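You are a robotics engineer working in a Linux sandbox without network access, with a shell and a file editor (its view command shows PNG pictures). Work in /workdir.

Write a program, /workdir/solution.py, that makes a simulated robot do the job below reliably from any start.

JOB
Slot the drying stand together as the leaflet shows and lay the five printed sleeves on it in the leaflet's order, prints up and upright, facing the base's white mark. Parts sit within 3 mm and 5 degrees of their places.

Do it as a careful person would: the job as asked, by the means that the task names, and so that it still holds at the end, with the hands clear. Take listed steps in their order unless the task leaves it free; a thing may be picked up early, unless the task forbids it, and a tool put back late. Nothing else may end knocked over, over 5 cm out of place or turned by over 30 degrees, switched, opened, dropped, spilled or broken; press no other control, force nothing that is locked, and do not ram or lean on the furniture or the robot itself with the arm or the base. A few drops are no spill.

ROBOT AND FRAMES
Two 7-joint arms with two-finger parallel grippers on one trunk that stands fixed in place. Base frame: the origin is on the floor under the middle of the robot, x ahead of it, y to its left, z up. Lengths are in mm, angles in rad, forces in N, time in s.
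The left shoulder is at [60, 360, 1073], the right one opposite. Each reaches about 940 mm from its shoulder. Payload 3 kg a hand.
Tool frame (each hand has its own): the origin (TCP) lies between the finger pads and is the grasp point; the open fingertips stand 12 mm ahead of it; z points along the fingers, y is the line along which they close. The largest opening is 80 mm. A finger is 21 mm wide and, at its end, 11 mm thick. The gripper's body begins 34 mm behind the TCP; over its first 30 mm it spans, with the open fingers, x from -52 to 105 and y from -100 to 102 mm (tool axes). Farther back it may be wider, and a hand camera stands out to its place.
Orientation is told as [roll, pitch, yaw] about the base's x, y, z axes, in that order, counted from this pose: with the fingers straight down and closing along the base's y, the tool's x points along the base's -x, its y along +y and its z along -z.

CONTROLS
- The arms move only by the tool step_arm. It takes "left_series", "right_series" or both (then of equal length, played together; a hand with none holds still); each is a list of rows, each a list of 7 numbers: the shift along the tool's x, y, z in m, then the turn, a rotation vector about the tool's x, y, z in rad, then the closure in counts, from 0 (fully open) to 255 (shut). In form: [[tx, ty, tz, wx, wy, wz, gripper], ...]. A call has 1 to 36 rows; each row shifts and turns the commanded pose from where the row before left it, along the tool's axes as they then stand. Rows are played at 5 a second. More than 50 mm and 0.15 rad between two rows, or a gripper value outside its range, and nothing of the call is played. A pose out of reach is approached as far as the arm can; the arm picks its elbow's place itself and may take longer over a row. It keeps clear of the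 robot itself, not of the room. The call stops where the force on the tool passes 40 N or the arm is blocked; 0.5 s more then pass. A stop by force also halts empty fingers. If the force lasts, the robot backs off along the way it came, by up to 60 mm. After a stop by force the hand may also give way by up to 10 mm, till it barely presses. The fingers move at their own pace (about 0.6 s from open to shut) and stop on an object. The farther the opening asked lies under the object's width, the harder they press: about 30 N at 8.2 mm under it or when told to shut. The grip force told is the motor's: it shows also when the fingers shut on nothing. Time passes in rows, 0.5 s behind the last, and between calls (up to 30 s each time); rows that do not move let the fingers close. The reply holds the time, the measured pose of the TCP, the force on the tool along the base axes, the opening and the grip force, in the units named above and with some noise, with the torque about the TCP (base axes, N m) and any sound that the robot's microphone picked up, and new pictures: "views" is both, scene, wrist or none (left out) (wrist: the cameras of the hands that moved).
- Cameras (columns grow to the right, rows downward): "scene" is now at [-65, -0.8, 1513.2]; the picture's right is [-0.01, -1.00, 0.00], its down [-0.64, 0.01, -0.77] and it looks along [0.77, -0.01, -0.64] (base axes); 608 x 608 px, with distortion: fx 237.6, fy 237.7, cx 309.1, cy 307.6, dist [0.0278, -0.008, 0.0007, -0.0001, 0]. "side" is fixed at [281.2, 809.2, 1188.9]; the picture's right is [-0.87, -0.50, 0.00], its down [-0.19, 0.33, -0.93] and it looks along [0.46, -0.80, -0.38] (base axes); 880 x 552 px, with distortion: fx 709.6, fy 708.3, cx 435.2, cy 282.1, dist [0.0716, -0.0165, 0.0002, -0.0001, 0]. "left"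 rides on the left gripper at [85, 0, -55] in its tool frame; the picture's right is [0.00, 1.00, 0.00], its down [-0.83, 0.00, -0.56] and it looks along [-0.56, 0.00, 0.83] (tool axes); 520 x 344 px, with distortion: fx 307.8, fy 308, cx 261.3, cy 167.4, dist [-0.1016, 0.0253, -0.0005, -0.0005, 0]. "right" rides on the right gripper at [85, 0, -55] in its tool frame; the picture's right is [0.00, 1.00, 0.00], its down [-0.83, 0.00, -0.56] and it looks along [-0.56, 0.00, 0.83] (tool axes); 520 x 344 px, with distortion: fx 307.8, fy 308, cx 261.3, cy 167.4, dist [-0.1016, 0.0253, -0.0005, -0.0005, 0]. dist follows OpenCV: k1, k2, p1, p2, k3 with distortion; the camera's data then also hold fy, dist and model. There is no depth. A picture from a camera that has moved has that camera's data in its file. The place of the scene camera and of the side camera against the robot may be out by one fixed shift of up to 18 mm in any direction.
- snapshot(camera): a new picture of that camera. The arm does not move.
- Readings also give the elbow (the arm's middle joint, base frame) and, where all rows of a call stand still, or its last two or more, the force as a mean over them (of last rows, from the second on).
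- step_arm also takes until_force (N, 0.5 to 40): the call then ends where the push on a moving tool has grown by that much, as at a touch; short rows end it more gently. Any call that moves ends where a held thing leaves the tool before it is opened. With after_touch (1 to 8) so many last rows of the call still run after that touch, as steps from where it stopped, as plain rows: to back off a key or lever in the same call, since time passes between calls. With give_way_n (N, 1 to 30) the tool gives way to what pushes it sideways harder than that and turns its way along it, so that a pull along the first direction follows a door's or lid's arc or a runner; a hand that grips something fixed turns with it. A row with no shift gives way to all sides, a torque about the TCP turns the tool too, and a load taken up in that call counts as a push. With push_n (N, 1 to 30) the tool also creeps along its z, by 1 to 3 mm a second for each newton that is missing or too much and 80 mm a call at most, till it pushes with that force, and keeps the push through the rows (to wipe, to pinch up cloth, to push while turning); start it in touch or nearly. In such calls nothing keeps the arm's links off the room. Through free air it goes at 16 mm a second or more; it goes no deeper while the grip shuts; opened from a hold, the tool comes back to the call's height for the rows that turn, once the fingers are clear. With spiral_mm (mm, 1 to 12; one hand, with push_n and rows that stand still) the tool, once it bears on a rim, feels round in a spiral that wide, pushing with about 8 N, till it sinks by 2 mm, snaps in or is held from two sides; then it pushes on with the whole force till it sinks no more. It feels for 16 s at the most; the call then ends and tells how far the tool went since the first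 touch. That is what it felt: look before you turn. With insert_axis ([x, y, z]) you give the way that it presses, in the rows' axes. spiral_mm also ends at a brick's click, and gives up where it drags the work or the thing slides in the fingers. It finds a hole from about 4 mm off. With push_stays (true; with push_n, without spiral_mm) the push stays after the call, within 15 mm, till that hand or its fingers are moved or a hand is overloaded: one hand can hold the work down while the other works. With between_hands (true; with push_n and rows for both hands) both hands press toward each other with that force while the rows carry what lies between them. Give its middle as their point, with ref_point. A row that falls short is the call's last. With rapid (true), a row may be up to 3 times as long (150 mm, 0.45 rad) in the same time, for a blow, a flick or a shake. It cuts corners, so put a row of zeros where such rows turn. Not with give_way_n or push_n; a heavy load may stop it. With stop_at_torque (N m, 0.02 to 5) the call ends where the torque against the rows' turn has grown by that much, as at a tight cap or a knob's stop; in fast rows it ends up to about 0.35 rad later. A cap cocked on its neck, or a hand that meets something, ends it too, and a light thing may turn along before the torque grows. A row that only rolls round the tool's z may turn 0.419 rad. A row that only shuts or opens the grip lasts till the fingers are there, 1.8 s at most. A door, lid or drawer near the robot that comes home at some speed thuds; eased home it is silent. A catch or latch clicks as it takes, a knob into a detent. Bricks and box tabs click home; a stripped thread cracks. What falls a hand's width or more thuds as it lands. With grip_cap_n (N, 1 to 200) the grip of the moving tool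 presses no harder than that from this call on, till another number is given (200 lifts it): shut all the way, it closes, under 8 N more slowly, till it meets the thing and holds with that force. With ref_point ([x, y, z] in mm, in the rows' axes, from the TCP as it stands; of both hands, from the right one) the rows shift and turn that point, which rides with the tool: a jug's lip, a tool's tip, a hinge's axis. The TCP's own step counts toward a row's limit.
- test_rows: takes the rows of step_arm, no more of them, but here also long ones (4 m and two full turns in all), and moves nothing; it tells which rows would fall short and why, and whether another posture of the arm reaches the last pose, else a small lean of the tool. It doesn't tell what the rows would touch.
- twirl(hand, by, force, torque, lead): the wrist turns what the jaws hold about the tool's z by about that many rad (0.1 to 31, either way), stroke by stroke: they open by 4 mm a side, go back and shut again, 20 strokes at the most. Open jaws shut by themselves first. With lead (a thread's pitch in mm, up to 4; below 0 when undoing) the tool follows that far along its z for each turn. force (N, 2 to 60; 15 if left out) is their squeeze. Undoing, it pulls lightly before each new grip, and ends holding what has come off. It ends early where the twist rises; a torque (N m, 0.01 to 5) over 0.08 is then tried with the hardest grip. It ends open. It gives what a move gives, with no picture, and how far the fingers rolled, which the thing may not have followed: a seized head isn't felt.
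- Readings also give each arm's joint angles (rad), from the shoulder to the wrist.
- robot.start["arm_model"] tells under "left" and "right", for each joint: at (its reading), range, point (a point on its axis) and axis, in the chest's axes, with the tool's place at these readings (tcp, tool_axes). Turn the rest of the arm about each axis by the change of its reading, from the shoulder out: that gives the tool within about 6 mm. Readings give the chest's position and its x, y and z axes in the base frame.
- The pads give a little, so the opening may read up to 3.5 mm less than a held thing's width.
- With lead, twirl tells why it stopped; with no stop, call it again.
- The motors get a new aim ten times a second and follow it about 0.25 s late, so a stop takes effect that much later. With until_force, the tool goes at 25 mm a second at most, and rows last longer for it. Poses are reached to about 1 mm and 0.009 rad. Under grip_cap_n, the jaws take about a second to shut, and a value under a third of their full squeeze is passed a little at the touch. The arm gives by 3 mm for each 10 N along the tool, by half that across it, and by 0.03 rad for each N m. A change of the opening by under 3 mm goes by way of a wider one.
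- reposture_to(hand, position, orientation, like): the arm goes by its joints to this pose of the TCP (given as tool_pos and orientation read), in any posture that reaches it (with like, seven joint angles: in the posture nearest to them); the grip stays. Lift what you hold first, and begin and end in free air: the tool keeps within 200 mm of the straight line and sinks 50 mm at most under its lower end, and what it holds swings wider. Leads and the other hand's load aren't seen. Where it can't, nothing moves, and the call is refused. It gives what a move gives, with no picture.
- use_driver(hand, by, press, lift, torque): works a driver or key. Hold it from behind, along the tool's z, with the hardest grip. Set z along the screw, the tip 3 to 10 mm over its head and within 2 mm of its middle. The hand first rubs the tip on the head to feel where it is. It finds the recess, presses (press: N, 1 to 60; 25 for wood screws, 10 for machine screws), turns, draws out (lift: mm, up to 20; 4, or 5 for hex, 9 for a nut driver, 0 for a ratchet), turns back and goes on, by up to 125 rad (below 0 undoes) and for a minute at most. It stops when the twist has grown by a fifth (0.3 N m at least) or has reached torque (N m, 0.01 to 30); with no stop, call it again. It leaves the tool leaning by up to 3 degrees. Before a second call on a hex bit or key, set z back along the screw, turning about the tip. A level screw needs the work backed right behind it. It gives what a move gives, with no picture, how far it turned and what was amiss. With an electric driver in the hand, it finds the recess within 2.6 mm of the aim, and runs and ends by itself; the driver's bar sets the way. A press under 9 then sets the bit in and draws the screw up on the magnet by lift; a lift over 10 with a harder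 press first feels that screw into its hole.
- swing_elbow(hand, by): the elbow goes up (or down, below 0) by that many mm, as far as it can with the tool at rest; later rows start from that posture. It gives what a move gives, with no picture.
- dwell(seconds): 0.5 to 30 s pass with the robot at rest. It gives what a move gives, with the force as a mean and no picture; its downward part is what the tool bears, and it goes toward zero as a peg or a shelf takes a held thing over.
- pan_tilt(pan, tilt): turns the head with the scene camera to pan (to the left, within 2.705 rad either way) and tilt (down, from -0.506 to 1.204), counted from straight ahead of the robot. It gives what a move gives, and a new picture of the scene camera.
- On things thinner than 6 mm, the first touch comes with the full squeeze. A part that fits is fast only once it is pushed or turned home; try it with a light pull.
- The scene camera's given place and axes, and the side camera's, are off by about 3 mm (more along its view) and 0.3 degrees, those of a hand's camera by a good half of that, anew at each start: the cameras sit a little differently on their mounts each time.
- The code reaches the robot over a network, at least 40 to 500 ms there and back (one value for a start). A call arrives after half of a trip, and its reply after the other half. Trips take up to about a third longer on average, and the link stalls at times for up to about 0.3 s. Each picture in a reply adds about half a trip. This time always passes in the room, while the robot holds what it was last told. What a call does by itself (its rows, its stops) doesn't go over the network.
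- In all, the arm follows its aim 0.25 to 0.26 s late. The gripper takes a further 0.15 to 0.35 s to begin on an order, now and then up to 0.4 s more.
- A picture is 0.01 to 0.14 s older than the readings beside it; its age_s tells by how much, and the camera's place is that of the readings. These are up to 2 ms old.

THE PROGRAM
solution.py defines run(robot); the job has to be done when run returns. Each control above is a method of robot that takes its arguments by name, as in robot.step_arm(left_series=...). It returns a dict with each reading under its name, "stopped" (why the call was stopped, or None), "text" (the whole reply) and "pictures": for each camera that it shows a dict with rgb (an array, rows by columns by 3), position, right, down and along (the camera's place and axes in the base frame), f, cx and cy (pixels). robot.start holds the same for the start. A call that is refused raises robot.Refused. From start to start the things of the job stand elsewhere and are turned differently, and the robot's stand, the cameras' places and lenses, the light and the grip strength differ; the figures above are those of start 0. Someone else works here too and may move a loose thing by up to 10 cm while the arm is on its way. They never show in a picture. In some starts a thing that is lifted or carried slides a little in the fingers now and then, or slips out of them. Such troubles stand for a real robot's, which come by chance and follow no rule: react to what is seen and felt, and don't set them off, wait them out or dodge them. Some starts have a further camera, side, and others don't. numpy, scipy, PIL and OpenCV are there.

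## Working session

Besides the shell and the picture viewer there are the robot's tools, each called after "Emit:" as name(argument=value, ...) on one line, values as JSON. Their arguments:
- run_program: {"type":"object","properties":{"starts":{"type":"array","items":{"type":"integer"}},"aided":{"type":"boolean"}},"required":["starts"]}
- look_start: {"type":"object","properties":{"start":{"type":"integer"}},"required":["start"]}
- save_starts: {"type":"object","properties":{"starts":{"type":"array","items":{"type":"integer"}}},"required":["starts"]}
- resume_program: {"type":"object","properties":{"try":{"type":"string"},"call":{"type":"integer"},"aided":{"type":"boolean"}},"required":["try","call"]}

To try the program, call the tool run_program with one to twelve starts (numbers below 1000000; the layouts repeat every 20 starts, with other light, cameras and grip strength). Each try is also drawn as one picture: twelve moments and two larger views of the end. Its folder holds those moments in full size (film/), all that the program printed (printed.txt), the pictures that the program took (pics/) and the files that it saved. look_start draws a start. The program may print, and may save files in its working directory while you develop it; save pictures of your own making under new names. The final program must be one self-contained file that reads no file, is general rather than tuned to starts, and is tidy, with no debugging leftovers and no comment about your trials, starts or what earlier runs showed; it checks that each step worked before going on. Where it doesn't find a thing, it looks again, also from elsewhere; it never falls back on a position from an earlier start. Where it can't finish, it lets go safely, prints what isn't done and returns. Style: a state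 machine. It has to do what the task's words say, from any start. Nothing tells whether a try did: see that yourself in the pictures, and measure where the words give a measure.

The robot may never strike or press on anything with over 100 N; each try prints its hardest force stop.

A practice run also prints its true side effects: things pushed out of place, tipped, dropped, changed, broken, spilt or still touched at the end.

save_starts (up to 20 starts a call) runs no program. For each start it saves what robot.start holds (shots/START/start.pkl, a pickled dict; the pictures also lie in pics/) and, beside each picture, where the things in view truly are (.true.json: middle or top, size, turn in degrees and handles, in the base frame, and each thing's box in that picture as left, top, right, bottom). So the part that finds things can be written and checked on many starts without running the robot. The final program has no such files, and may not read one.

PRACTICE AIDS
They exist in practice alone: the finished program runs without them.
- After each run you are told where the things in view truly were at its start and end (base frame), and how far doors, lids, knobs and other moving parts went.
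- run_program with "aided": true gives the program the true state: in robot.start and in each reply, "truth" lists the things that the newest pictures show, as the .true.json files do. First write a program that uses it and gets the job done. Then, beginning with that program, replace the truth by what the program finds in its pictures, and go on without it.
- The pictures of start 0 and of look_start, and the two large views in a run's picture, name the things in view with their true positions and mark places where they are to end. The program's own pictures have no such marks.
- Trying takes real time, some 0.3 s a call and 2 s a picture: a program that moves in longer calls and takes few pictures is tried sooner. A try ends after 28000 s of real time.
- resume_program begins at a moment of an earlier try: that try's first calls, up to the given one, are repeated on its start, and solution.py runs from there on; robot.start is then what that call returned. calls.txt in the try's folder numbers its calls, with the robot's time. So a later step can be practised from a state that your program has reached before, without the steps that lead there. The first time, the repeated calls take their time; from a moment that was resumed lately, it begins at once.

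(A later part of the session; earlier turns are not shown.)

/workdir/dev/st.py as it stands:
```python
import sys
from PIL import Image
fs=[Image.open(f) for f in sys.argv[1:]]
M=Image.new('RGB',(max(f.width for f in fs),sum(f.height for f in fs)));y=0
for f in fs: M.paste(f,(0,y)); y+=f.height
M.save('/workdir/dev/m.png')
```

```bash
cd /workdir && cat src/f_bench.py
```

```text
# ---------------------------------------------------------------------------- finding things

SLATS = {"bearer": BEARER, "rail": RAIL, "guard": GUARD}
HUES = {"red": 357, "orange": 28, "green": 128, "blue": 215, "purple": 282}
BENCH_MIDDLE = shift(600, 0, 767)
RACK_LEVEL, BOARD_LEVEL, TRAVEL_LEVEL = -19.2, -9.0, 160.0
SLIDING = np.array([10, 10, 0.3, 0, 0, 0.1])
RESTING = np.array([5, 5, 2, 0.05, 0.02, 0.05])
ALL_ROUND = np.radians(np.arange(-180, 180, 1.5))
CALIBRATION_LOOKS = ((0.55, 73, 330), (0.55, 42, 260), (-0.25, 56, 210), (-1.0, 78, 300), (-1.0, 45, 280), (1.25, 70, 230))
SEARCH_LOOKS = ((0.0, 62, 320), (-0.9, 62, 330), (0.9, 62, 330), (0.0, 45, 330), (-0.5, 45, 360), (0.5, 45, 360))


def ink_names(colours):
    """For colours relative to white: the number of the nearest ink in HUES, and how strong the colour is."""
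    hue, saturation, _ = np.moveaxis(cv2.cvtColor(colours.reshape(-1, 1, 3).astype(np.float32), cv2.COLOR_RGB2HSV), 2, 0)
    miss = np.abs(wrap(np.radians(hue - list(HUES.values()))))
    return miss.argmin(axis=1).reshape(colours.shape[:-1]), saturation.reshape(colours.shape[:-1])


def colours_on(views, body, points, others=()):
    points = apply(body.pose, points)
    seen = [sample(view.rgb, view.project(points))[view.clear(points, others)] for view in views]
    return np.vstack(seen) + 1


def ink_of(views, body, others=()):
    """The colour of a sleeve's print, or None if there is none to be seen."""
    rim = colours_on(views, body, [(x, y, 3) for x in (-116, -105, -98, 114, 119) for y in (-14, 0, 14)], others)
    field = colours_on(views, body, [(x, y, 3) for x in range(-85, 101, 5) for y in (-15, 15)], others)
    if len(rim) < 3 or len(field) < 10:
        return None
    inks, strength = ink_names(field / np.median(rim, axis=0))
    votes = np.bincount(inks[strength > 0.25], minlength=len(HUES))
    return list(HUES)[votes.argmax()] if votes.max() > 0.5 * len(field) else None


def order_on(view, leaflet):
    """The sleeves from back to front as the leaflet's view from above shows them, or None."""
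    across, down = np.meshgrid(np.arange(-75, 76), np.arange(70, -56, -1))
    page = sample(view.rgb, view.project(apply(leaflet.pose, np.dstack([across + PANEL[0], down + PANEL[1], 0 * down]))))
    inks, strength = ink_names((page + 1) / np.percentile(page + 1, 85, axis=(0, 1)))
    bars = np.array([cv2.blur(np.float32((inks == k) & (strength > 0.3) & (page.max(axis=2) > 0.3 * page.max())), (45, 5))
                     for k in range(len(HUES))])
    stack = np.array([bars[:, 13 * row:len(page) - 13 * (4 - row)] for row in range(5)])
    weakest = stack.max(axis=1).min(axis=0)
    row, column = np.unravel_index(weakest.argmax(), weakest.shape)
    order = [list(HUES)[k] for k in stack[:, :, row, column].argmax(axis=1)]
    debug.page(page, weakest.max(), order)  # dbg
    return order if weakest.max() > 0.35 and len(set(order)) == len(HUES) else None


def locate(views, body, frame, reach, angles, cell, play, others=(), count=4):
    """The best of a search's finds, fitted, and how well the pictures bear it out."""
    finds = [body.at(place) for _, place in search(views, body, frame, reach, angles, cell, count)]
    shares = []
    for find in finds:
        fit(views, {find: play}, others)
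        share, points = agreement(views, find, others)
        shares.append(share * points / (points + 10))
    debug.say("locate", body.name, [(debug.ps(f.pose), round(s, 2)) for f, s in zip(finds, shares)])  # dbg
    return (finds[np.argmax(shares)], max(shares)) if finds else (body, 0.0)


class Bench:
    """The two hands and what is known about the things in front of them."""

    def __init__(self, robot):
        self.robot, readings = robot, dict(robot.start)
        self.hands = [Hand(robot, name, readings) for name in ("left", "right")]
        self.base, self.leaflet = Body("base", BASE, BENCH_MIDDLE), None
        self.loose, self.fixed = [], []
        self.overview, self.head = None, Mount()

    @property
    def things(self):
        return [self.base] + self.fixed + self.loose + [self.leaflet] * (self.leaflet is not None)

    def besides(self, body):
        return [thing for thing in self.things if thing is not body]

    def other(self, hand):
        return self.hands[1 - self.hands.index(hand)]

    def nearer(self, point):
        return min(self.hands, key=lambda hand: np.linalg.norm(hand.shoulder - point))

    def level(self, point, above_base):
        return shift(point[0], point[1], self.base.pose[2, 3] + above_base)

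    def route(self, hand, goal):
        floor = self.base.pose[2, 3] + TRAVEL_LEVEL
        return [raised(tool, floor - tool[2, 3]) for tool in (hand.aim, goal) if tool[2, 3] < floor - 1] + [goal]

    def crowded(self, hand, stations):
        """Whether the other arm stands in the way."""
        other = self.other(hand)
        balls = other.balls(other.tool)
        return min(ball_gap(hand.balls(tool), balls) for tool in hand.path(stations, 40.0, 0.25)) < 20

    def roomy(self, hand, tool):
        """Whether a pose is in reach and keeps the hand off the leaflet."""
        balls = hand.balls(tool)
        return hand.slack(tool) > 0 and (self.leaflet is None or np.all(self.leaflet.distance(balls[:, :3]) > balls[:, 3] + 30))

    def park(self, hand):
        if apart(hand.tool, hand.home)[0] > 20:
            hand.move(*self.route(hand, hand.home))

    def travel(self, hand, goal):
        """Goes over everything to a pose, with the other arm out of the way."""
        self.park(self.other(hand))
        hand.move(*self.route(hand, goal))

    def look(self, hand):
        return hand.look(self.other(hand))

    def tour(self, hand, target, looks):
        """Yields a view of a point from each of these ways that the hand can take up."""
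        for azimuth, elevation, distance in looks:
            tool = vantage(target, hand.bearing(target) + hand.side * azimuth, np.radians(elevation), distance)
            if self.roomy(hand, tool):
                self.travel(hand, tool)
                yield self.look(hand)

    def look_from_head(self, pan, tilt):
        for hand in self.hands:
            self.park(hand)
        self.overview = View(self.robot.pan_tilt(pan=pan, tilt=tilt)["pictures"]["scene"], self.head)

    def spot_base(self):
        start = self.base.at(BENCH_MIDDLE)
        base, share = locate([self.overview], start, BENCH_MIDDLE, 500, ALL_ROUND, 4, SLIDING, count=2)
        if share > 0.6:
            self.base = base
        return share > 0.6

    def spot_leaflet(self):
        frame = self.level(self.base.pose[:3, 3] + [300, 0, 0], -BASE_HEIGHT)
        start = frame @ turn("z", -np.pi / 2) @ turn("x", LEAFLET_LEAN) @ shift(y=LEAFLET.high[1])
        leaflet, share = locate([self.overview], Body("leaflet", LEAFLET, start), frame, 300, np.radians(np.arange(-40, 41, 2)),
                                4, [20, 2, 20, 0.005, 0.05, 0.03], count=10)
        if share > 0.6:
            self.leaflet = leaflet
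        debug.show("survey", [self.overview], [self.base, leaflet])  # dbg
        return share > 0.6

    def calibrate(self, hand):
        """Finds the errors of a hand's camera, and with them the base's exact pose, from views of the base."""
        views, shifts, turns = [], [], []
        for view in self.tour(hand, self.base.pose[:3, 3], CALIBRATION_LOOKS):
            nominal = hand.tool @ CAMERA
            views.append(view)
            shifts.append(view.told[:3, 3] - nominal[:3, 3])
            turns.append(Rotation.from_matrix(view.told[:3, :3] @ nominal[:3, :3].T).as_rotvec())
        if len(views) < 3:
            return False
        hand.mount.bias = from_twist(np.r_[np.mean(shifts, axis=0), np.mean(turns, axis=0)])
        self.base.pose = search(views, self.base, self.base.pose, 130, ALL_ROUND, 3, 1)[0][1]
        fit(views, {self.base: [10, 10, 10, 0, 0, 0.1]}, mounts=[hand.mount], reaches=(10, 8, 6, 4, 3, 2, 2, 2))
        debug.say("calibrated", hand.name, len(views), debug.ps(self.base.pose), to_twist(hand.mount.seat), [round(agreement([view], self.base)[0], 2) for view in views])  # dbg
        return min(agreement([view], self.base)[0] for view in views) > 0.6

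    def follow_stand(self, views):
        """Brings the poses of the base and the parts on it up to date; tells whether the views show them."""
        known = Body("stand", Cluster([self.base] + self.fixed), self.base.pose)
        stand = known.at(known.pose)
        fit(views, {stand: [1, 1, 0, 0, 0, 0.008]}, self.loose, reaches=(3, 2, 2))
        share, points = agreement(views, stand, self.loose)
        debug.say("stand", debug.ps(stand.pose), round(share, 2), round(points))  # dbg
        if share < 0.55:
            stand, share = locate(views, known, known.pose, 130, np.radians(np.arange(-45, 45, 1.0)), 2, SLIDING, self.loose, 2)
        if share > 0.5:
            for body in [self.base] + self.fixed:
                body.pose = stand.pose @ inverse(known.pose) @ body.pose
        return share > 0.5

    def read_leaflet(self):
        panel = apply(self.leaflet.pose, [*PANEL[:2], 0])
        for hand in (self.nearer(panel), self.other(self.nearer(panel))):
            facing = hand.side * wrap(heading(self.leaflet.pose) + np.pi / 2 - hand.bearing(panel))
            for view in self.tour(hand, panel, [(facing, 35, 270), (facing, 30, 350), (0, 40, 300), (0, 30, 430)]):
                order = order_on(view, self.leaflet)
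                if order:
                    return order
        return None

    def resting(self, name, point):
        """A part as it would wait at a point: a slat upright in its rack, a sleeve flat on its board."""
        if name in SLATS:
            return Body(name, SLATS[name], self.level(point, RACK_LEVEL))
        return Body(name, SLEEVE, self.level(point, BOARD_LEVEL))

    def hints(self, name):
        """Places where the head's picture shows something like that part, the likeliest first."""
        part = self.resting("guard" if name in SLATS else name, self.base.pose[:3, 3])
        finds = [part.at(place) for _, place in search([self.overview], part, part.pose, 620, ALL_ROUND, 3, 24)]
        if name in HUES:
            finds = [find for find in finds if ink_of([self.overview], find) == name]
        spots = []
        for find in finds:
            if self.base.distance(find.middle - [0, 0, 40]) > 5 and all(np.linalg.norm(find.middle - s) > 150 for s in spots):
                spots.append(find.middle)
        debug.say("hints", name, np.round(spots))  # dbg
        return spots[:3]

    def inspect(self, name, spot):
        """Looks at a place from three sides and notes the parts of that family which wait there."""
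        hand = self.nearer(spot)
        views = list(itertools.islice(self.tour(hand, spot, SEARCH_LOOKS), 3))
        finds = []
        for kind in (SLATS if name in SLATS else [name]) if views else ():
            part = self.resting(kind, spot)
            angles = np.radians(np.arange(0, 180 if kind in ("bearer", "guard") else 360, 1.0))
            finds += [(score, part.at(place)) for score, place in search(views, part, part.pose, 230, angles, 2, 12)]
        taken = []
        for score, find in sorted(finds, key=lambda entry: -entry[0]):
            if score > 0.3 and gap([find], taken + self.fixed + [self.base]) > 3:
                taken.append(find)
        for find in taken:
            fit(views, {find: RESTING}, taken + self.fixed)
            find.name = ink_of(views, find) if name in HUES else find.name
        debug.say("inspect", [(f.name, debug.ps(f.pose), np.round(agreement(views, f, taken + self.fixed), 2)) for f in taken])  # dbg
        debug.show("inspect", views, taken)  # dbg
        taken = [find for find in taken if find.name and agreement(views, find, taken + self.fixed)[0] > 0.55]
        self.loose = [part for part in self.loose if gap([part], taken) > 1 and part.name not in
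                      [find.name for find in taken if find.name in HUES]] + taken
```

```bash
cd /workdir && cat src/g_plan.py src/h_job.py src/z_debug.py; cat dev/ed.py dev/build.py dev/exp.py dev/dv.py
```

```text
# ---------------------------------------------------------------------------- planning

Place = namedtuple("Place", "name poses depth")
Plan = namedtuple("Plan", "hand grip goal")
HALF_TURN = turn("z", np.pi)
LAYING_TILT = np.radians(8)
HOVER = 30.0


def slat_places(base):
    """The slats' places in the base's frame, step by step; within a step the far and left ones come first."""
    steps = (("bearer", [shift(0, y, -TAB_DEPTH) for y in SLOTS], TAB_DEPTH),
             ("rail", [shift(x, 0, 8) @ turn("z", np.pi / 2) for x in (-70, 70)], 28.0),
             ("guard", [shift(x, 0, 8) @ turn("z", np.pi / 2) for x in (-133, 133)], 28.0))
    return [Place(name, [spot] if name == "rail" else [spot, spot @ HALF_TURN], depth)
            for name, spots, depth in steps for spot in sorted(spots, key=lambda spot: -(base @ spot)[:2, 3].sum())]


def sleeve_places(order):
    return [Place(name, [shift(0, valley, 8 + VALLEY_HEIGHT) @ turn("x", SLOPE) @ shift(y=SLEEVE.high[1])], 22.0)
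            for name, valley in zip(order, VALLEYS)]


def let_go_pose(goal, shape):
    """Where a part is let go.  A sleeve is held a little flatter than its slope, which keeps the palm off the stand."""
    if shape is not SLEEVE:
        return goal
    edge = shift(y=SLEEVE.high[1])
    return goal @ shift(y=0.7) @ edge @ turn("x", -LAYING_TILT) @ inverse(edge)


def open_width(shape):
    return 2 * shape.high[1] + (9.0 if shape is SLEEVE else 6.0)


def grips(shape):
    """Tool poses in a part's frame, the safest first."""
    if shape is SLEEVE:
        depths = (-1.5, -4)
    else:
        depths = (10, 7, 4)
    alongs = VALLEYS[:-1] - 17 if shape is RAIL else range(-45, 46, 15)
    found = []
    for x, depth, tilt, flip in itertools.product(alongs, depths, (0, -7, 7, -14, 14, -21, 21), (0, np.pi)):
        top = max(shape.top(x + side) for side in (-8, -4, 0, 4, 8))
        grip = shift(x, 0, top - depth) @ turn("y", np.radians(tilt)) @ turn("z", flip) @ FINGERS_DOWN
        found.append((0.4 * abs(x) + abs(tilt) - 2 * depth, grip))
    return found


def plan_move(bench, hand, part, place):
    """The grip and the way round with which a hand best takes a part to its place, or None."""
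    options = []
    for (cost, grip), goal in itertools.product(grips(part.shape), place.poses):
        ends = part.pose @ grip, bench.base.pose @ let_go_pose(goal, part.shape) @ grip
        slack = min(hand.slack(raised(tool, by)) for tool in ends for by in (0, 130))
        if slack > 0:
            spins = [hand.attitude(tool)[0] + hand.side * np.pi / 4 for tool in ends]
            options.append((cost + 0.3 * max(30 - slack, 0) + np.abs(spins).sum(), Plan(hand, grip, goal), ends))
    width, others = open_width(part.shape), bench.besides(part)
    clear = ((plan, ends) for _, plan, ends in sorted(options, key=lambda option: option[0])
             if gap(gripper(ends[0], width)[2:], [part]) > 2
             and all(bench.roomy(hand, tool) and gap(gripper(tool, width), others) > 1.2 for tool in ends))
    for plan, ends in itertools.islice(clear, 12):
        if hand.can_follow([raised(tool, by) for tool in ends for by in (130, 0, 130)]):
            debug.say("plan", part.name, hand.name, "grip", plan.grip[:3, 3].round(1), plan.grip[:3, :3][:, [0, 2]].T.round(2).tolist(), "slack", [round(hand.slack(t)) for t in ends], "gaps", [round(gap(gripper(t, width), others), 1) for t in ends])  # dbg
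            return plan
    return None


def plan_watch(bench, hand, part, tools):
    """Poses from which the other hand sees a part well while this one works at the given poses, the best first."""
    watcher, options = bench.other(hand), []
    busy = np.vstack([hand.balls(tool) for tool in tools])
    for azimuth, elevation, distance in itertools.product(np.radians(range(-180, 180, 15)), (32, 42, 55), (260, 310, 380)):
        tool = vantage(part.middle, azimuth, np.radians(elevation), distance)
        if bench.roomy(watcher, tool) and ball_gap(watcher.balls(tool), busy) > 45:
            squareness = abs((tool @ CAMERA)[:3, 2] @ part.pose[:3, 1])
            options.append((distance / 400 - 2 * min(squareness, 0.5) + apart(tool, watcher.home)[0] / 500, tool))
    return [tool for _, tool in sorted(options, key=lambda option: option[0])]


# ---------------------------------------------------------------------------- the job

State = Enum("State", "SURVEY CALIBRATE READ CHOOSE FIND PICK CARRY ALIGN SEAT CHECK REVIEW RECOVER LEAVE DONE")
HEAD_LOOKS = ((0.0, 0.75), (0.3, 0.8), (-0.3, 0.8), (0.0, 0.55), (0.0, 1.0))
ATTEMPTS = 6


class Job:
    """Each state is a method that does its step, checks it and returns the next state."""

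    def __init__(self, robot):
        self.bench = Bench(robot)
        self.places, self.filled = [], []
        self.place = self.part = self.plan = None
        self.setbacks = 0

    def run(self):
        state = State.SURVEY
        while state is not State.DONE:
            debug.state(self, state)  # dbg
            try:
                state = getattr(self, state.name.lower())()
            except Setback as setback:
                print(f"{state.name.lower()}: {setback}")
                debug.say("SETBACK", setback)  # dbg
                self.setbacks += 1
                state = State.DONE if state is State.LEAVE else State.RECOVER if self.setbacks < ATTEMPTS else State.LEAVE

    @property
    def goal(self):
        """Where the part is to be let go."""
        return self.bench.base.pose @ let_go_pose(self.plan.goal, self.part.shape)

    def tool_over_goal(self, height):
        return raised(self.goal, height) @ inverse(self.plan.hand.hold)

    def survey(self):
        for pan, tilt in HEAD_LOOKS:
            self.bench.look_from_head(pan, tilt)
            if self.bench.spot_base() and self.bench.spot_leaflet():
                return State.CALIBRATE
        raise Setback("the base and the leaflet are not to be seen")

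    def calibrate(self):
        for hand in self.bench.hands:
            if not self.bench.calibrate(hand):
                raise Setback(f"the {hand.name} camera's views of the base do not agree")
        return State.READ

    def read(self):
        order = self.bench.read_leaflet()
        if not order:
            raise Setback("the leaflet cannot be read")
        self.places = slat_places(self.bench.base.pose) + sleeve_places(order)
        return State.CHOOSE

    def choose(self):
        self.setbacks = 0
        if len(self.filled) == len(self.places):
            return State.REVIEW
        self.place, self.part = self.places[len(self.filled)], None
        return State.FIND

    def find(self):
        bench, name = self.bench, self.place.name
        if not any(part.name == name for part in bench.loose):
            for spot in bench.hints(name):
                bench.inspect(name, spot)
                if any(part.name == name for part in bench.loose):
                    break
            else:
                raise Setback(f"no {name} is to be seen")
        parts = sorted((part for part in bench.loose if part.name == name),
                       key=lambda part: np.linalg.norm(part.middle - bench.base.middle))
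        nearer = bench.nearer(parts[0].middle)
        for hand, part in itertools.product((nearer, bench.other(nearer)), parts):
            bench.park(bench.other(hand))
            self.part, self.plan = part, plan_move(bench, hand, part, self.place)
            if self.plan:
                return State.PICK
        raise Setback(f"the {name} cannot be taken to its place")

    def pick(self):
        bench, part, (hand, grip, _) = self.bench, self.part, self.plan
        hand.width = open_width(part.shape)
        bench.travel(hand, raised(part.pose @ grip, 60))
        view = bench.look(hand)
        fit([view], {part: [1, 1, 0.3, 0.01, 0.003, 0.01]}, bench.things, reaches=(4, 3, 2))
        share = agreement([view], part, bench.things)[0]
        debug.say("pick", part.name, debug.ps(part.pose), round(share, 2))  # dbg
        debug.show("pick", [view], [part], bench.things)  # dbg
        if share < 0.5:
            bench.loose.remove(part)
            raise Setback(f"the {part.name} is not where it was")
        hand.settle(raised(part.pose @ grip, 26), within=1.0)
        if hand.feel(part.pose @ grip, 6):
            raise Setback(f"the fingers have met something beside the {part.name}")
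        hand.grasp(part, 5.0 if part.shape is SLEEVE else 9.0)
        if not hand.holding:
            raise Setback(f"the fingers have missed the {part.name}")
        hand.move(raised(hand.aim, 25), stride=8)
        return State.CARRY

    def carry(self):
        bench, hand = self.bench, self.plan.hand
        tools = [self.tool_over_goal(height) for height in (self.place.depth + HOVER, 0, 110)]
        bench.travel(hand, tools[0])
        watcher = bench.other(hand)
        watcher.width = 80
        for tool in plan_watch(bench, hand, self.part.at(raised(self.goal, 20)), tools):
            stations = bench.route(watcher, tool)
            if not bench.crowded(watcher, stations) and watcher.can_follow(stations):
                watcher.move(*stations)
                return State.ALIGN
        raise Setback("the other hand finds no place to watch from")

    def align(self):
        bench, part, hand = self.bench, self.part, self.plan.hand
        views = [bench.look(bench.other(hand)), bench.look(hand)]
        pads = hand.tool @ turn("x", np.pi / 2)
        play = [3, 0.3, 3, 0.05 if part.shape is SLEEVE else 0.01, 0.05, 0.003]
        found, share = locate(views[:1], part, pads, 30, np.radians(np.arange(-20, 20.1, 0.5)), 1, play, bench.besides(part), 2)
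        fit(views, {found: play}, bench.besides(part), reaches=(3, 2, 2))
        debug.say("held", part.name, "moved", debug.tw(inverse(part.pose) @ found.pose), round(share, 2), agreement(views, found, bench.besides(part)))  # dbg
        debug.truth("held", found)  # dbg
        debug.show("align", views, [found, bench.base], bench.besides(part))  # dbg
        if share < 0.5:
            raise Setback(f"the {part.name} is not to be made out in the fingers")
        part.pose, hand.hold = found.pose, inverse(hand.tool) @ found.pose
        if not bench.follow_stand(views):
            raise Setback("the base is not to be made out")
        return State.SEAT

    def seat(self):
        part, hand, depth = self.part, self.plan.hand, self.place.depth
        hand.feel(self.tool_over_goal(depth + 4), 5, stride=5)
        hand.settle(self.tool_over_goal(depth + 3), within=0.8)
        debug.say("over", debug.tw(inverse(self.goal) @ part.pose))  # dbg
        hand.feel(self.tool_over_goal(0.3 if part.shape is SLEEVE else -2.5), 4 if part.shape is SLEEVE else 8)
        debug.say("down", debug.tw(inverse(self.goal) @ part.pose))  # dbg
        if part.pose[2, 3] - self.goal[2, 3] > 3 and part.shape is not SLEEVE:
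            hand.play([hand.aim] * 4, push_n=10, spiral_mm=3, insert_axis=list(-hand.aim[2, :3]))
            debug.say("spiral", debug.tw(inverse(self.goal) @ part.pose))  # dbg
        if part.pose[2, 3] - self.goal[2, 3] > 3:
            raise Setback(f"the {part.name} does not go in")
        hand.release(open_width(part.shape))
        hand.move(hand.aim @ shift(z=-25), stride=10)
        return State.CHECK

    def check(self):
        bench, part, hand = self.bench, self.part, self.plan.hand
        hand.width = 80
        hand.move(raised(hand.aim, 85))
        views = [bench.look(bench.other(hand)), bench.look(hand)]
        part.pose = bench.base.pose @ self.plan.goal
        bench.follow_stand(views)
        fit(views, {part: [3, 3, 3, 0.05, 0.03, 0.03]}, bench.things, reaches=(5, 4, 3, 2, 2))
        distance, angle = apart(bench.base.pose @ self.plan.goal, part.pose)
        share = agreement(views, part, bench.things)[0]
        debug.say("check", part.name, debug.tw(inverse(bench.base.pose @ self.plan.goal) @ part.pose), round(share, 2))  # dbg
        debug.show("check", views, [part, bench.base], bench.things)  # dbg
        if share < 0.5 or distance > 2.5 or angle > 0.05:
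            raise Setback(f"the {part.name} does not sit in its place")
        bench.loose.remove(part)
        bench.fixed.append(part)
        self.filled.append(part)
        return State.CHOOSE

    def review(self):
        return State.LEAVE

    def recover(self):
        for hand in self.bench.hands:
            if hand.holding:
                hand.move(raised(hand.aim, 30), stride=10)
                return State.CARRY
            hand.release(max(hand.width, hand.opening + 6))
            hand.move(raised(hand.aim, 50), stride=10)
        return State.FIND if self.places else State.SURVEY

    def leave(self):
        for hand in self.bench.hands:
            self.bench.park(hand)
        missing = [place.name for place in self.places[len(self.filled):]]
        print("not done: " + (", ".join(missing) or "everything") if missing or not self.places else "all done")
        return State.DONE


def run(robot):
    debug.begin(robot)  # dbg
    Job(robot).run()


class Debug:
    def __init__(s): s.f = None; s.n = 0; s.last = {}; s.job = None; s.calls = 0
    def begin(s, robot):
        import time
        s.f = open('log.txt', 'w', buffering=1); s.robot = robot; s.t0 = time.time(); s.last = robot.start
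        np.set_printoptions(suppress=True, linewidth=250, precision=3, legacy='1.25')
        for name in ('step_arm', 'snapshot', 'test_rows', 'pan_tilt', 'dwell'):
            def wrapped(f=getattr(robot, name), name=name, **k):
                r = f(**k); s.calls += 1
                if 'truth' in r and r['truth']: s.true = r['truth']
                if name == 'step_arm': s.last = r
                if name == 'test_rows' and 'every row' not in r['text']: s.say('test_rows', r['text'][:200])
                return r
            setattr(robot, name, wrapped)
    true = []
    def say(s, *a):
        if s.f: print('  ', *a, file=s.f)
        else: print('  ', *a)
    def ps(s, P): return f"({P[0,3]:.1f},{P[1,3]:.1f},{P[2,3]:.1f}|{np.degrees(heading(P)):.1f},{np.degrees(np.arccos(min(1,P[2,2]))):.1f})"
    def tw(s, P): t = to_twist(P); return f"[{t[0]:.2f} {t[1]:.2f} {t[2]:.2f}|{np.degrees(t[3]):.2f} {np.degrees(t[4]):.2f} {np.degrees(t[5]):.2f}]"
    def state(s, job, state):
        import time
        s.job = job
        print(f"{state.name} {job.place.name if job.place else ''} call={s.calls} t={s.last['t']} wall={time.time()-s.t0:.0f}", file=s.f)
    def played(s, hand, poses, options, reply):
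        T = hand.tool; e = T[:3, 3] - poses[-1][:3, 3]; r = np.degrees(Rotation.from_matrix(T[:3, :3] @ poses[-1][:3, :3].T).as_rotvec())
        s.say(f"  #{s.calls} {hand.name} n={len(poses)-1} to {poses[-1][:3,3].round(1)} err {e.round(1)} {r.round(2)} F{hand.force} open {hand.opening} g{reply[hand.name+'_gripper_force']}", options or '', reply['stopped'] or '', reply['text'][:330].split('\n')[0] if 'push_n' in options else '')
    def truth(s, tag, body):
        c = body.middle
        near = sorted(s.true, key=lambda t: np.linalg.norm(np.array(t['centre']) - c))[:1]
        for t in near: s.say('truth', tag, t['name'], t['centre'], t['yaw'], t.get('tilt'), 'mine', c.round(1), s.ps(body.pose))
    def save(s, tag, im):
        s.n += 1
        cv2.imwrite(f'd{s.calls:04d}_{tag}.jpg', im[..., ::-1], [cv2.IMWRITE_JPEG_QUALITY, 88])
    def page(s, page, score, order):
        s.say('page', score, order); s.save('page', cv2.resize(page.clip(0, 255).astype(np.uint8), None, fx=3, fy=3))
    def show(s, tag, views, bodies, others=()):
        ims = []; scale = 1.5
        for view in views:
            im = cv2.resize((255 * (view.rgb / 255) ** 0.8).astype(np.uint8), None, fx=scale, fy=scale, interpolation=cv2.INTER_CUBIC)
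            for b in bodies:
                idx, tr = visible_edges(view, b, [o for o in list(bodies) + list(others) if o.shape is not b.shape or apart(o.pose, b.pose)[0] > 8])
                if not len(idx): continue
                px, n = edge_pixels(view, b, idx); off, st = nearest_edges(view, px, n, 2)
                for p, o, q, t in zip(px, off, st, tr):
                    c = (0, 255, 0) if abs(o) < 0.9 and q > view.faint else (255, 0, 0) if q > view.faint else (0, 80, 255)
                    cv2.circle(im, tuple(int(v) for v in np.round(((p + .5) * scale - .5) * 8)), 9 if t > .5 else 4, c, -1, cv2.LINE_AA, 3)
            ims.append(im[::-1, ::-1] if view.size[0] == 520 else im)
        if ims:
            if len(ims) > 2: ims += [ims[0] * 0] * (len(ims) % 2); s.save(tag, np.vstack([np.hstack(ims[i:i + 2]) for i in range(0, len(ims), 2)]))
            else: s.save(tag, np.hstack(ims))


debug = Debug()
def sub(f,*pairs):
    p='/workdir/src/'+f; s=open(p).read()
    for a,b in zip(pairs[::2],pairs[1::2]):
        assert s.count(a)==1,(f,s.count(a),a[:80])
        s=s.replace(a,b)
    open(p,'w').write(s)
def between(f,a,b,new):
    p='/workdir/src/'+f; s=open(p).read()
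    assert s.count(a)==1,(f,s.count(a),a); i=s.index(a); j=s.index(b,i+len(a)) if b else len(s)
    open(p,'w').write(s[:i]+new+s[j:])
import glob,sys
final=len(sys.argv)>1 and sys.argv[1]=='final'
s=''.join(open(f).read() for f in sorted(glob.glob('/workdir/src/[a-%s]_*.py'%('y' if final else 'z'))))
if final: s=''.join(l for l in s.splitlines(True) if not l.rstrip().endswith('# dbg'))
compile(s,'solution.py','exec'); open('/workdir/solution.py','w').write(s); print(len(s.splitlines()),'lines')
import glob,sys
s=''.join(open(f).read() for f in sorted(glob.glob('/workdir/src/[a-z]_*.py')))
s+='\n\n'+open(sys.argv[1]).read()
compile(s,'solution.py','exec'); open('/workdir/solution.py','w').write(s)
import sys, json, pickle, glob, os
from PIL import Image
src=''.join(open(f).read() for f in sorted(glob.glob('/workdir/src/[a-z]_*.py')))
exec(compile(src,'core','exec'))
np.set_printoptions(suppress=True,linewidth=200,precision=3)
def loadpic(path):
    path=path.replace('.png','').replace('.json','')
    d=json.load(open(path+'.json')); d['rgb']=np.array(Image.open(path+'.png').convert('RGB')); return d
def overlay(view,bodies,others=(),scale=2,rot=True):
    im=cv2.resize((255*(view.rgb/255)**0.8).astype(np.uint8),None,fx=scale,fy=scale,interpolation=cv2.INTER_CUBIC)
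    for b in bodies:
        idx,tr=visible_edges(view,b,list(bodies)+list(others))
        if not len(idx): continue
        px,n=edge_pixels(view,b,idx); off,st=nearest_edges(view,px,n,2)
        for p,o,s,t in zip(px,off,st,tr):
            c=(0,255,0) if abs(o)<0.9 and s>view.faint else (255,0,0) if s>view.faint else (0,80,255)
            cv2.circle(im,tuple(np.round(((p+.5)*scale-.5)*8).astype(int)),9 if t>.5 else 4,c,-1,cv2.LINE_AA,3)
    return np.ascontiguousarray(im[::-1,::-1]) if rot and view.size[0]==520 else im
def sheet(ims,cols,out='/workdir/dev/m.png'):
    h=max(i.shape[0] for i in ims);w=max(i.shape[1] for i in ims)
    M=np.zeros((h*((len(ims)+cols-1)//cols),w*cols,3),np.uint8)
    for k,i in enumerate(ims): M[(k//cols)*h:(k//cols)*h+i.shape[0],(k%cols)*w:(k%cols)*w+i.shape[1]]=i
    Image.fromarray(M).save(out)

R0=np.diag([-1.,1,-1]); _a=np.arctan2(0.5633,0.8263)
CAM=pose(np.array([[0,1,0],[-np.cos(_a),0,-np.sin(_a)],[-np.sin(_a),0,np.cos(_a)]]).T,[85,0,-55])
def toolpose(r,h): return pose(Rotation.from_euler('xyz',r[h+'_orientation']).as_matrix()@R0,r[h+'_tool_pos'])
def calib(s):
    D=pickle.load(open(f'/workdir/runs/007_start{s}/calib.pkl','rb')); T=D['truth']; V={}
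    t=[t for t in T if t['name']=='stand base'][0]
    base=Body('base',BASE,shift(*t['centre'][:2],767)@turn('z',np.radians(t['yaw'])))
    M={h:Mount() for h in('left','right','scene')}; dd={'left':[],'right':[]}
    for e in D['log']:
        h=e['cam']
        if h=='scene': V['scene']=[View(e['pic'],M[h])]; continue
        tool=toolpose(e['read'],h); v=View(e['pic'],M[h],gripper(tool,e['read'][h+'_opening'])[:2]); V.setdefault(e['tag'],[]).append(v); n=tool@CAM
        dd[h].append(np.r_[v.told[:3,3]-n[:3,3],Rotation.from_matrix(v.told[:3,:3]@n[:3,:3].T).as_rotvec()])
    for h in dd: M[h].bias=from_twist(np.mean(dd[h],0))
    fit(V['base'],{base:[10,10,10,0,0,0.1]},mounts=[M['left'],M['right']],reaches=(8,6,4,3,2,2))
    return V,base,T
def truths(s):
    T={}
    for f in glob.glob(f'/workdir/shots/{s}/pics/*.true.json'):
        d=json.load(open(f)); d=d if isinstance(d,list) else d.get('things',d)
        for t in d: T[(t['name'],tuple(t['centre']))]=t
    return list(T.values())
def ps(P): return f"({P[0,3]:.1f},{P[1,3]:.1f},{P[2,3]:.1f},{np.degrees(heading(P)):.1f})"
```

View /workdir/start0/pics/000_scene.png

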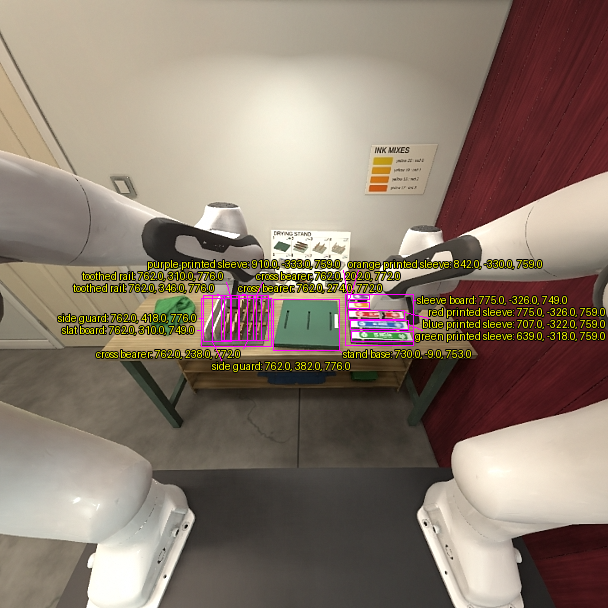

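```bash
cd /workdir && ls runs | tail -8; ls runs/010_start14 | head -80 | tr '\n' ' '; grep -v '^     #' runs/010_start14/log.txt | cut -c1-220 | tail -90
```

```text
007_start13
007_start18
007_start2
007_start7
008_start14
009_start14
010_start14
010_start2
calls.txt d0003_survey.jpg d0030_page.jpg d0037_inspect.jpg d0040_pick.jpg d0051_align.jpg d0060_check.jpg d0064_pick.jpg d0075_align.jpg d0086_check.jpg d0090_pick.jpg d0101_align.jpg d0110_check.jpg d0114_pick.jpg d0124_align.jpg d0133_check.jpg d0137_pick.jpg d0147_align.jpg d0159_check.jpg d0163_pick.jpg d0174_align.jpg d0184_check.jpg d0188_pick.jpg d0197_align.jpg d0214_pick.jpg d0224_align.jpg d0233_check.jpg d0240_inspect.jpg d0243_pick.jpg d0252_align.jpg d0262_check.jpg d0266_pick.jpg d0276_align.jpg d0285_check.jpg d0289_pick.jpg d0298_align.jpg d0308_check.jpg film film.png log.txt pics printed.txt solution.py    spiral [-3.01 -0.61 -0.60|-0.50 0.06 -1.38]
   SETBACK the left arm has not arrived: None
RECOVER guard call=206 t=471.6 wall=687
FIND guard call=210 t=478.9 wall=692
   plan guard right grip [ 0.  0. 46.] [[-1.0, 0.0, -0.0], [0.0, 0.0, -1.0]] slack [176, 178] gaps [5.0, 5.5]
PICK guard call=212 t=483.4 wall=699
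   pick guard (506.6,-134.6,774.4|-3.6,0.5) 1.0
CARRY guard call=219 t=499.7 wall=721
ALIGN guard call=222 t=506.8 wall=735
   locate guard [('(510.3,-135.1,834.6|-3.2,0.6)', 0.76), ('(499.3,-134.4,834.1|-3.2,0.4)', 0.49)]
   held guard moved [0.74 -0.01 0.77|0.06 -0.55 -0.02] 0.76 (0.8385682461307972, 248.658351594714)
   truth held side guard [510.0, -135.0, 862.0] -3.0 0 mine [ 510.  -135.1  862.7] (510.3,-135.1,834.7|-3.2,0.6)
   stand (515.6,-1.3,767.0|-93.5,0.0) 0.86 1607
SEAT guard call=224 t=509.4 wall=741
   over [-0.11 0.53 31.22|-0.04 0.27 -0.16]
   down [0.18 0.24 14.03|-0.16 -0.07 -0.16]
   spiral [-0.55 -1.40 -0.27|0.70 0.27 0.17]
CHECK guard call=230 t=534.5 wall=803
   stand (515.1,-2.1,767.0|-93.6,0.0) 0.87 1822
   check guard [0.31 -1.16 -0.08|-0.59 -0.22 -0.05] 0.97
CHOOSE guard call=233 t=538.7 wall=809
FIND blue call=233 t=538.7 wall=809
   hints blue [[ 440. -344.  759.]]
   inspect [('red', '(499.3,-336.3,758.1|-92.7,1.0)', array([  0.99, 946.86])), ('blue', '(431.2,-333.2,758.1|-92.7,1.2)', array([  1.  , 946.88])), ('green', '(363.2,-330.0,758.0|-92.6,1.6)', array([   1.  , 1000.55])),
   plan blue right grip [0.  0.  4.5] [[1.0, -0.0, -0.0], [-0.0, 0.0, -1.0]] slack [66, 189] gaps [2.5, 14.9]
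PICK blue call=241 t=557.9 wall=832
   pick blue (431.4,-332.6,757.8|-92.6,1.1) 0.96
CARRY blue call=247 t=576.9 wall=845
ALIGN blue call=250 t=587.0 wall=854
   locate blue [('(619.5,-10.5,873.8|-93.8,22.7)', 0.84), ('(618.4,-28.5,873.6|-93.7,22.8)', 0.61)]
   held blue moved [1.38 0.14 -0.02|0.81 -0.04 0.02] 0.84 (0.6092234508800034, 332.75695946835583)
   truth held blue printed sleeve [619.0, -10.0, 876.0] -94.0 23 mine [619.  -10.2 875.3] (619.6,-10.2,873.9|-93.8,22.8)
   stand (514.7,-2.4,767.0|-93.8,0.0) 0.75 1572
SEAT blue call=252 t=589.6 wall=861
   over [-0.00 9.31 23.24|0.24 0.02 -0.03]
   down [0.27 0.45 0.18|0.36 0.02 -0.03]
CHECK blue call=259 t=602.7 wall=877
   stand (515.0,-2.3,767.0|-93.7,0.0) 0.78 1932
   check blue [-0.55 0.76 0.19|1.11 -0.04 0.24] 0.86
CHOOSE blue call=262 t=606.9 wall=885
FIND red call=262 t=606.9 wall=885
   plan red right grip [0.  0.  4.5] [[1.0, -0.0, -0.0], [-0.0, 0.0, -1.0]] slack [130, 227] gaps [2.7, 10.2]
PICK red call=264 t=612.7 wall=891
   pick red (499.2,-336.1,757.9|-92.6,0.8) 0.95
CARRY red call=271 t=628.1 wall=905
ALIGN red call=274 t=638.1 wall=920
   locate red [('(566.6,-7.4,873.6|-93.5,22.0)', 0.83), ('(567.1,-0.1,873.7|-93.5,22.1)', 0.62)]
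   held red moved [1.36 -0.02 0.11|-0.13 -0.26 -0.01] 0.83 (0.5913030460453454, 330.19383086192556)
   truth held red printed sleeve [567.0, -7.0, 876.0] -94.0 22 mine [566.   -7.3 875. ] (566.6,-7.3,873.6|-93.5,22.0)
   stand (514.8,-2.3,767.0|-93.8,0.1) 0.71 1641
SEAT red call=276 t=640.8 wall=925
   over [-0.68 9.52 23.25|-0.03 -0.01 -0.25]
   down [-0.38 0.43 -0.14|0.09 -0.15 -0.01]
CHECK red call=282 t=652.9 wall=944
   stand (514.9,-2.3,767.0|-93.8,0.1) 0.76 2321
   check red [-1.55 0.86 0.26|1.28 -0.03 0.36] 0.82
CHOOSE red call=285 t=657.2 wall=951
FIND purple call=285 t=657.2 wall=951
   plan purple right grip [0.  0.  4.5] [[1.0, -0.0, -0.0], [-0.0, 0.0, -1.0]] slack [208, 206] gaps [3.3, 12.5]
PICK purple call=287 t=663.1 wall=959
   pick purple (635.1,-342.4,757.9|-92.6,0.5) 0.93
CARRY purple call=293 t=677.5 wall=975
ALIGN purple call=296 t=687.5 wall=990
   locate purple [('(517.0,-0.1,873.6|-93.7,22.4)', 0.71), ('(516.2,-17.6,873.1|-93.2,21.6)', 0.41)]
   held purple moved [-2.96 -0.44 0.36|0.49 -0.05 0.04] 0.71 (0.7154032092094381, 348.92598894763773)
   truth held purple printed sleeve [516.0, -4.0, 874.0] -94.0 22 mine [516.2  -0.1 874.4] (516.8,-0.2,873.1|-93.6,22.3)
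   stand (514.8,-2.6,767.0|-93.8,0.2) 0.78 2008
SEAT purple call=298 t=690.1 wall=996
   over [-0.10 9.29 23.69|-0.17 -0.07 0.20]
   down [-0.92 0.06 0.46|-0.17 0.04 0.16]
CHECK purple call=305 t=703.1 wall=1015
   stand (514.8,-2.4,767.0|-93.8,0.3) 0.84 2687
   check purple [2.81 0.78 0.15|1.13 -0.06 0.28] 0.87
   SETBACK the purple does not sit in its place
RECOVER purple call=308 t=707.3 wall=1022
FIND purple call=312 t=715.2 wall=1029
   SETBACK the purple cannot be taken to its place
RECOVER purple call=314 t=726.0 wall=1042
FIND purple call=318 t=734.6 wall=1049
   SETBACK the purple cannot be taken to its place
RECOVER purple call=320 t=738.8 wall=1056
FIND purple call=324 t=747.3 wall=1063
   SETBACK the purple cannot be taken to its place
RECOVER purple call=326 t=751.6 wall=1070
FIND purple call=330 t=760.0 wall=1077
   SETBACK the purple cannot be taken to its place
RECOVER purple call=332 t=764.0 wall=1083
FIND purple call=336 t=772.3 wall=1091
   SETBACK the purple cannot be taken to its place
LEAVE purple call=338 t=776.4 wall=1097
```

View /workdir/runs/010_start14/film.png

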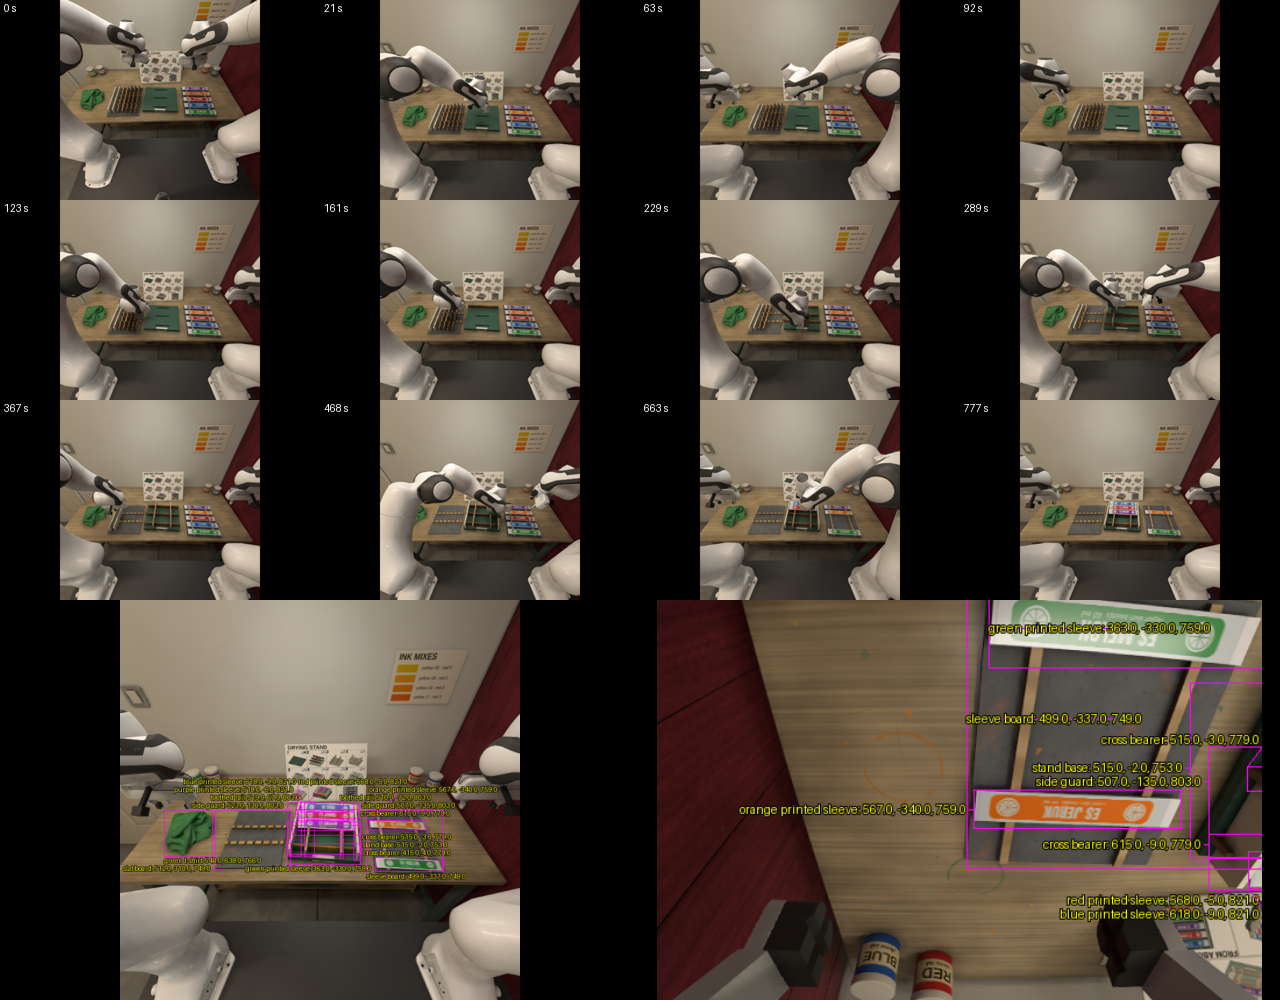

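```bash
cd /workdir && python3 dev/st.py runs/010_start14/d0252_align.jpg runs/010_start14/d0298_align.jpg runs/010_start14/d0308_check.jpg; ls runs/010_start14/pics | head -20; ls dev
```

```text
000_left.json
000_left.png
000_right.json
000_right.png
000_scene.json
000_scene.png
000_side.json
000_side.png
004_scene.json
004_scene.png
007_left.json
007_left.png
009_left.json
009_left.png
012_left.json
012_left.png
014_left.json
014_left.png
017_left.json
017_left.png
build.py
cam.py
dv.py
ed.py
exp.py
leaf.png
lib0.py
m.png
m2.png
mont.py
scenes0.png
scenes1.png
sides0.png
sides1.png
st.py
```

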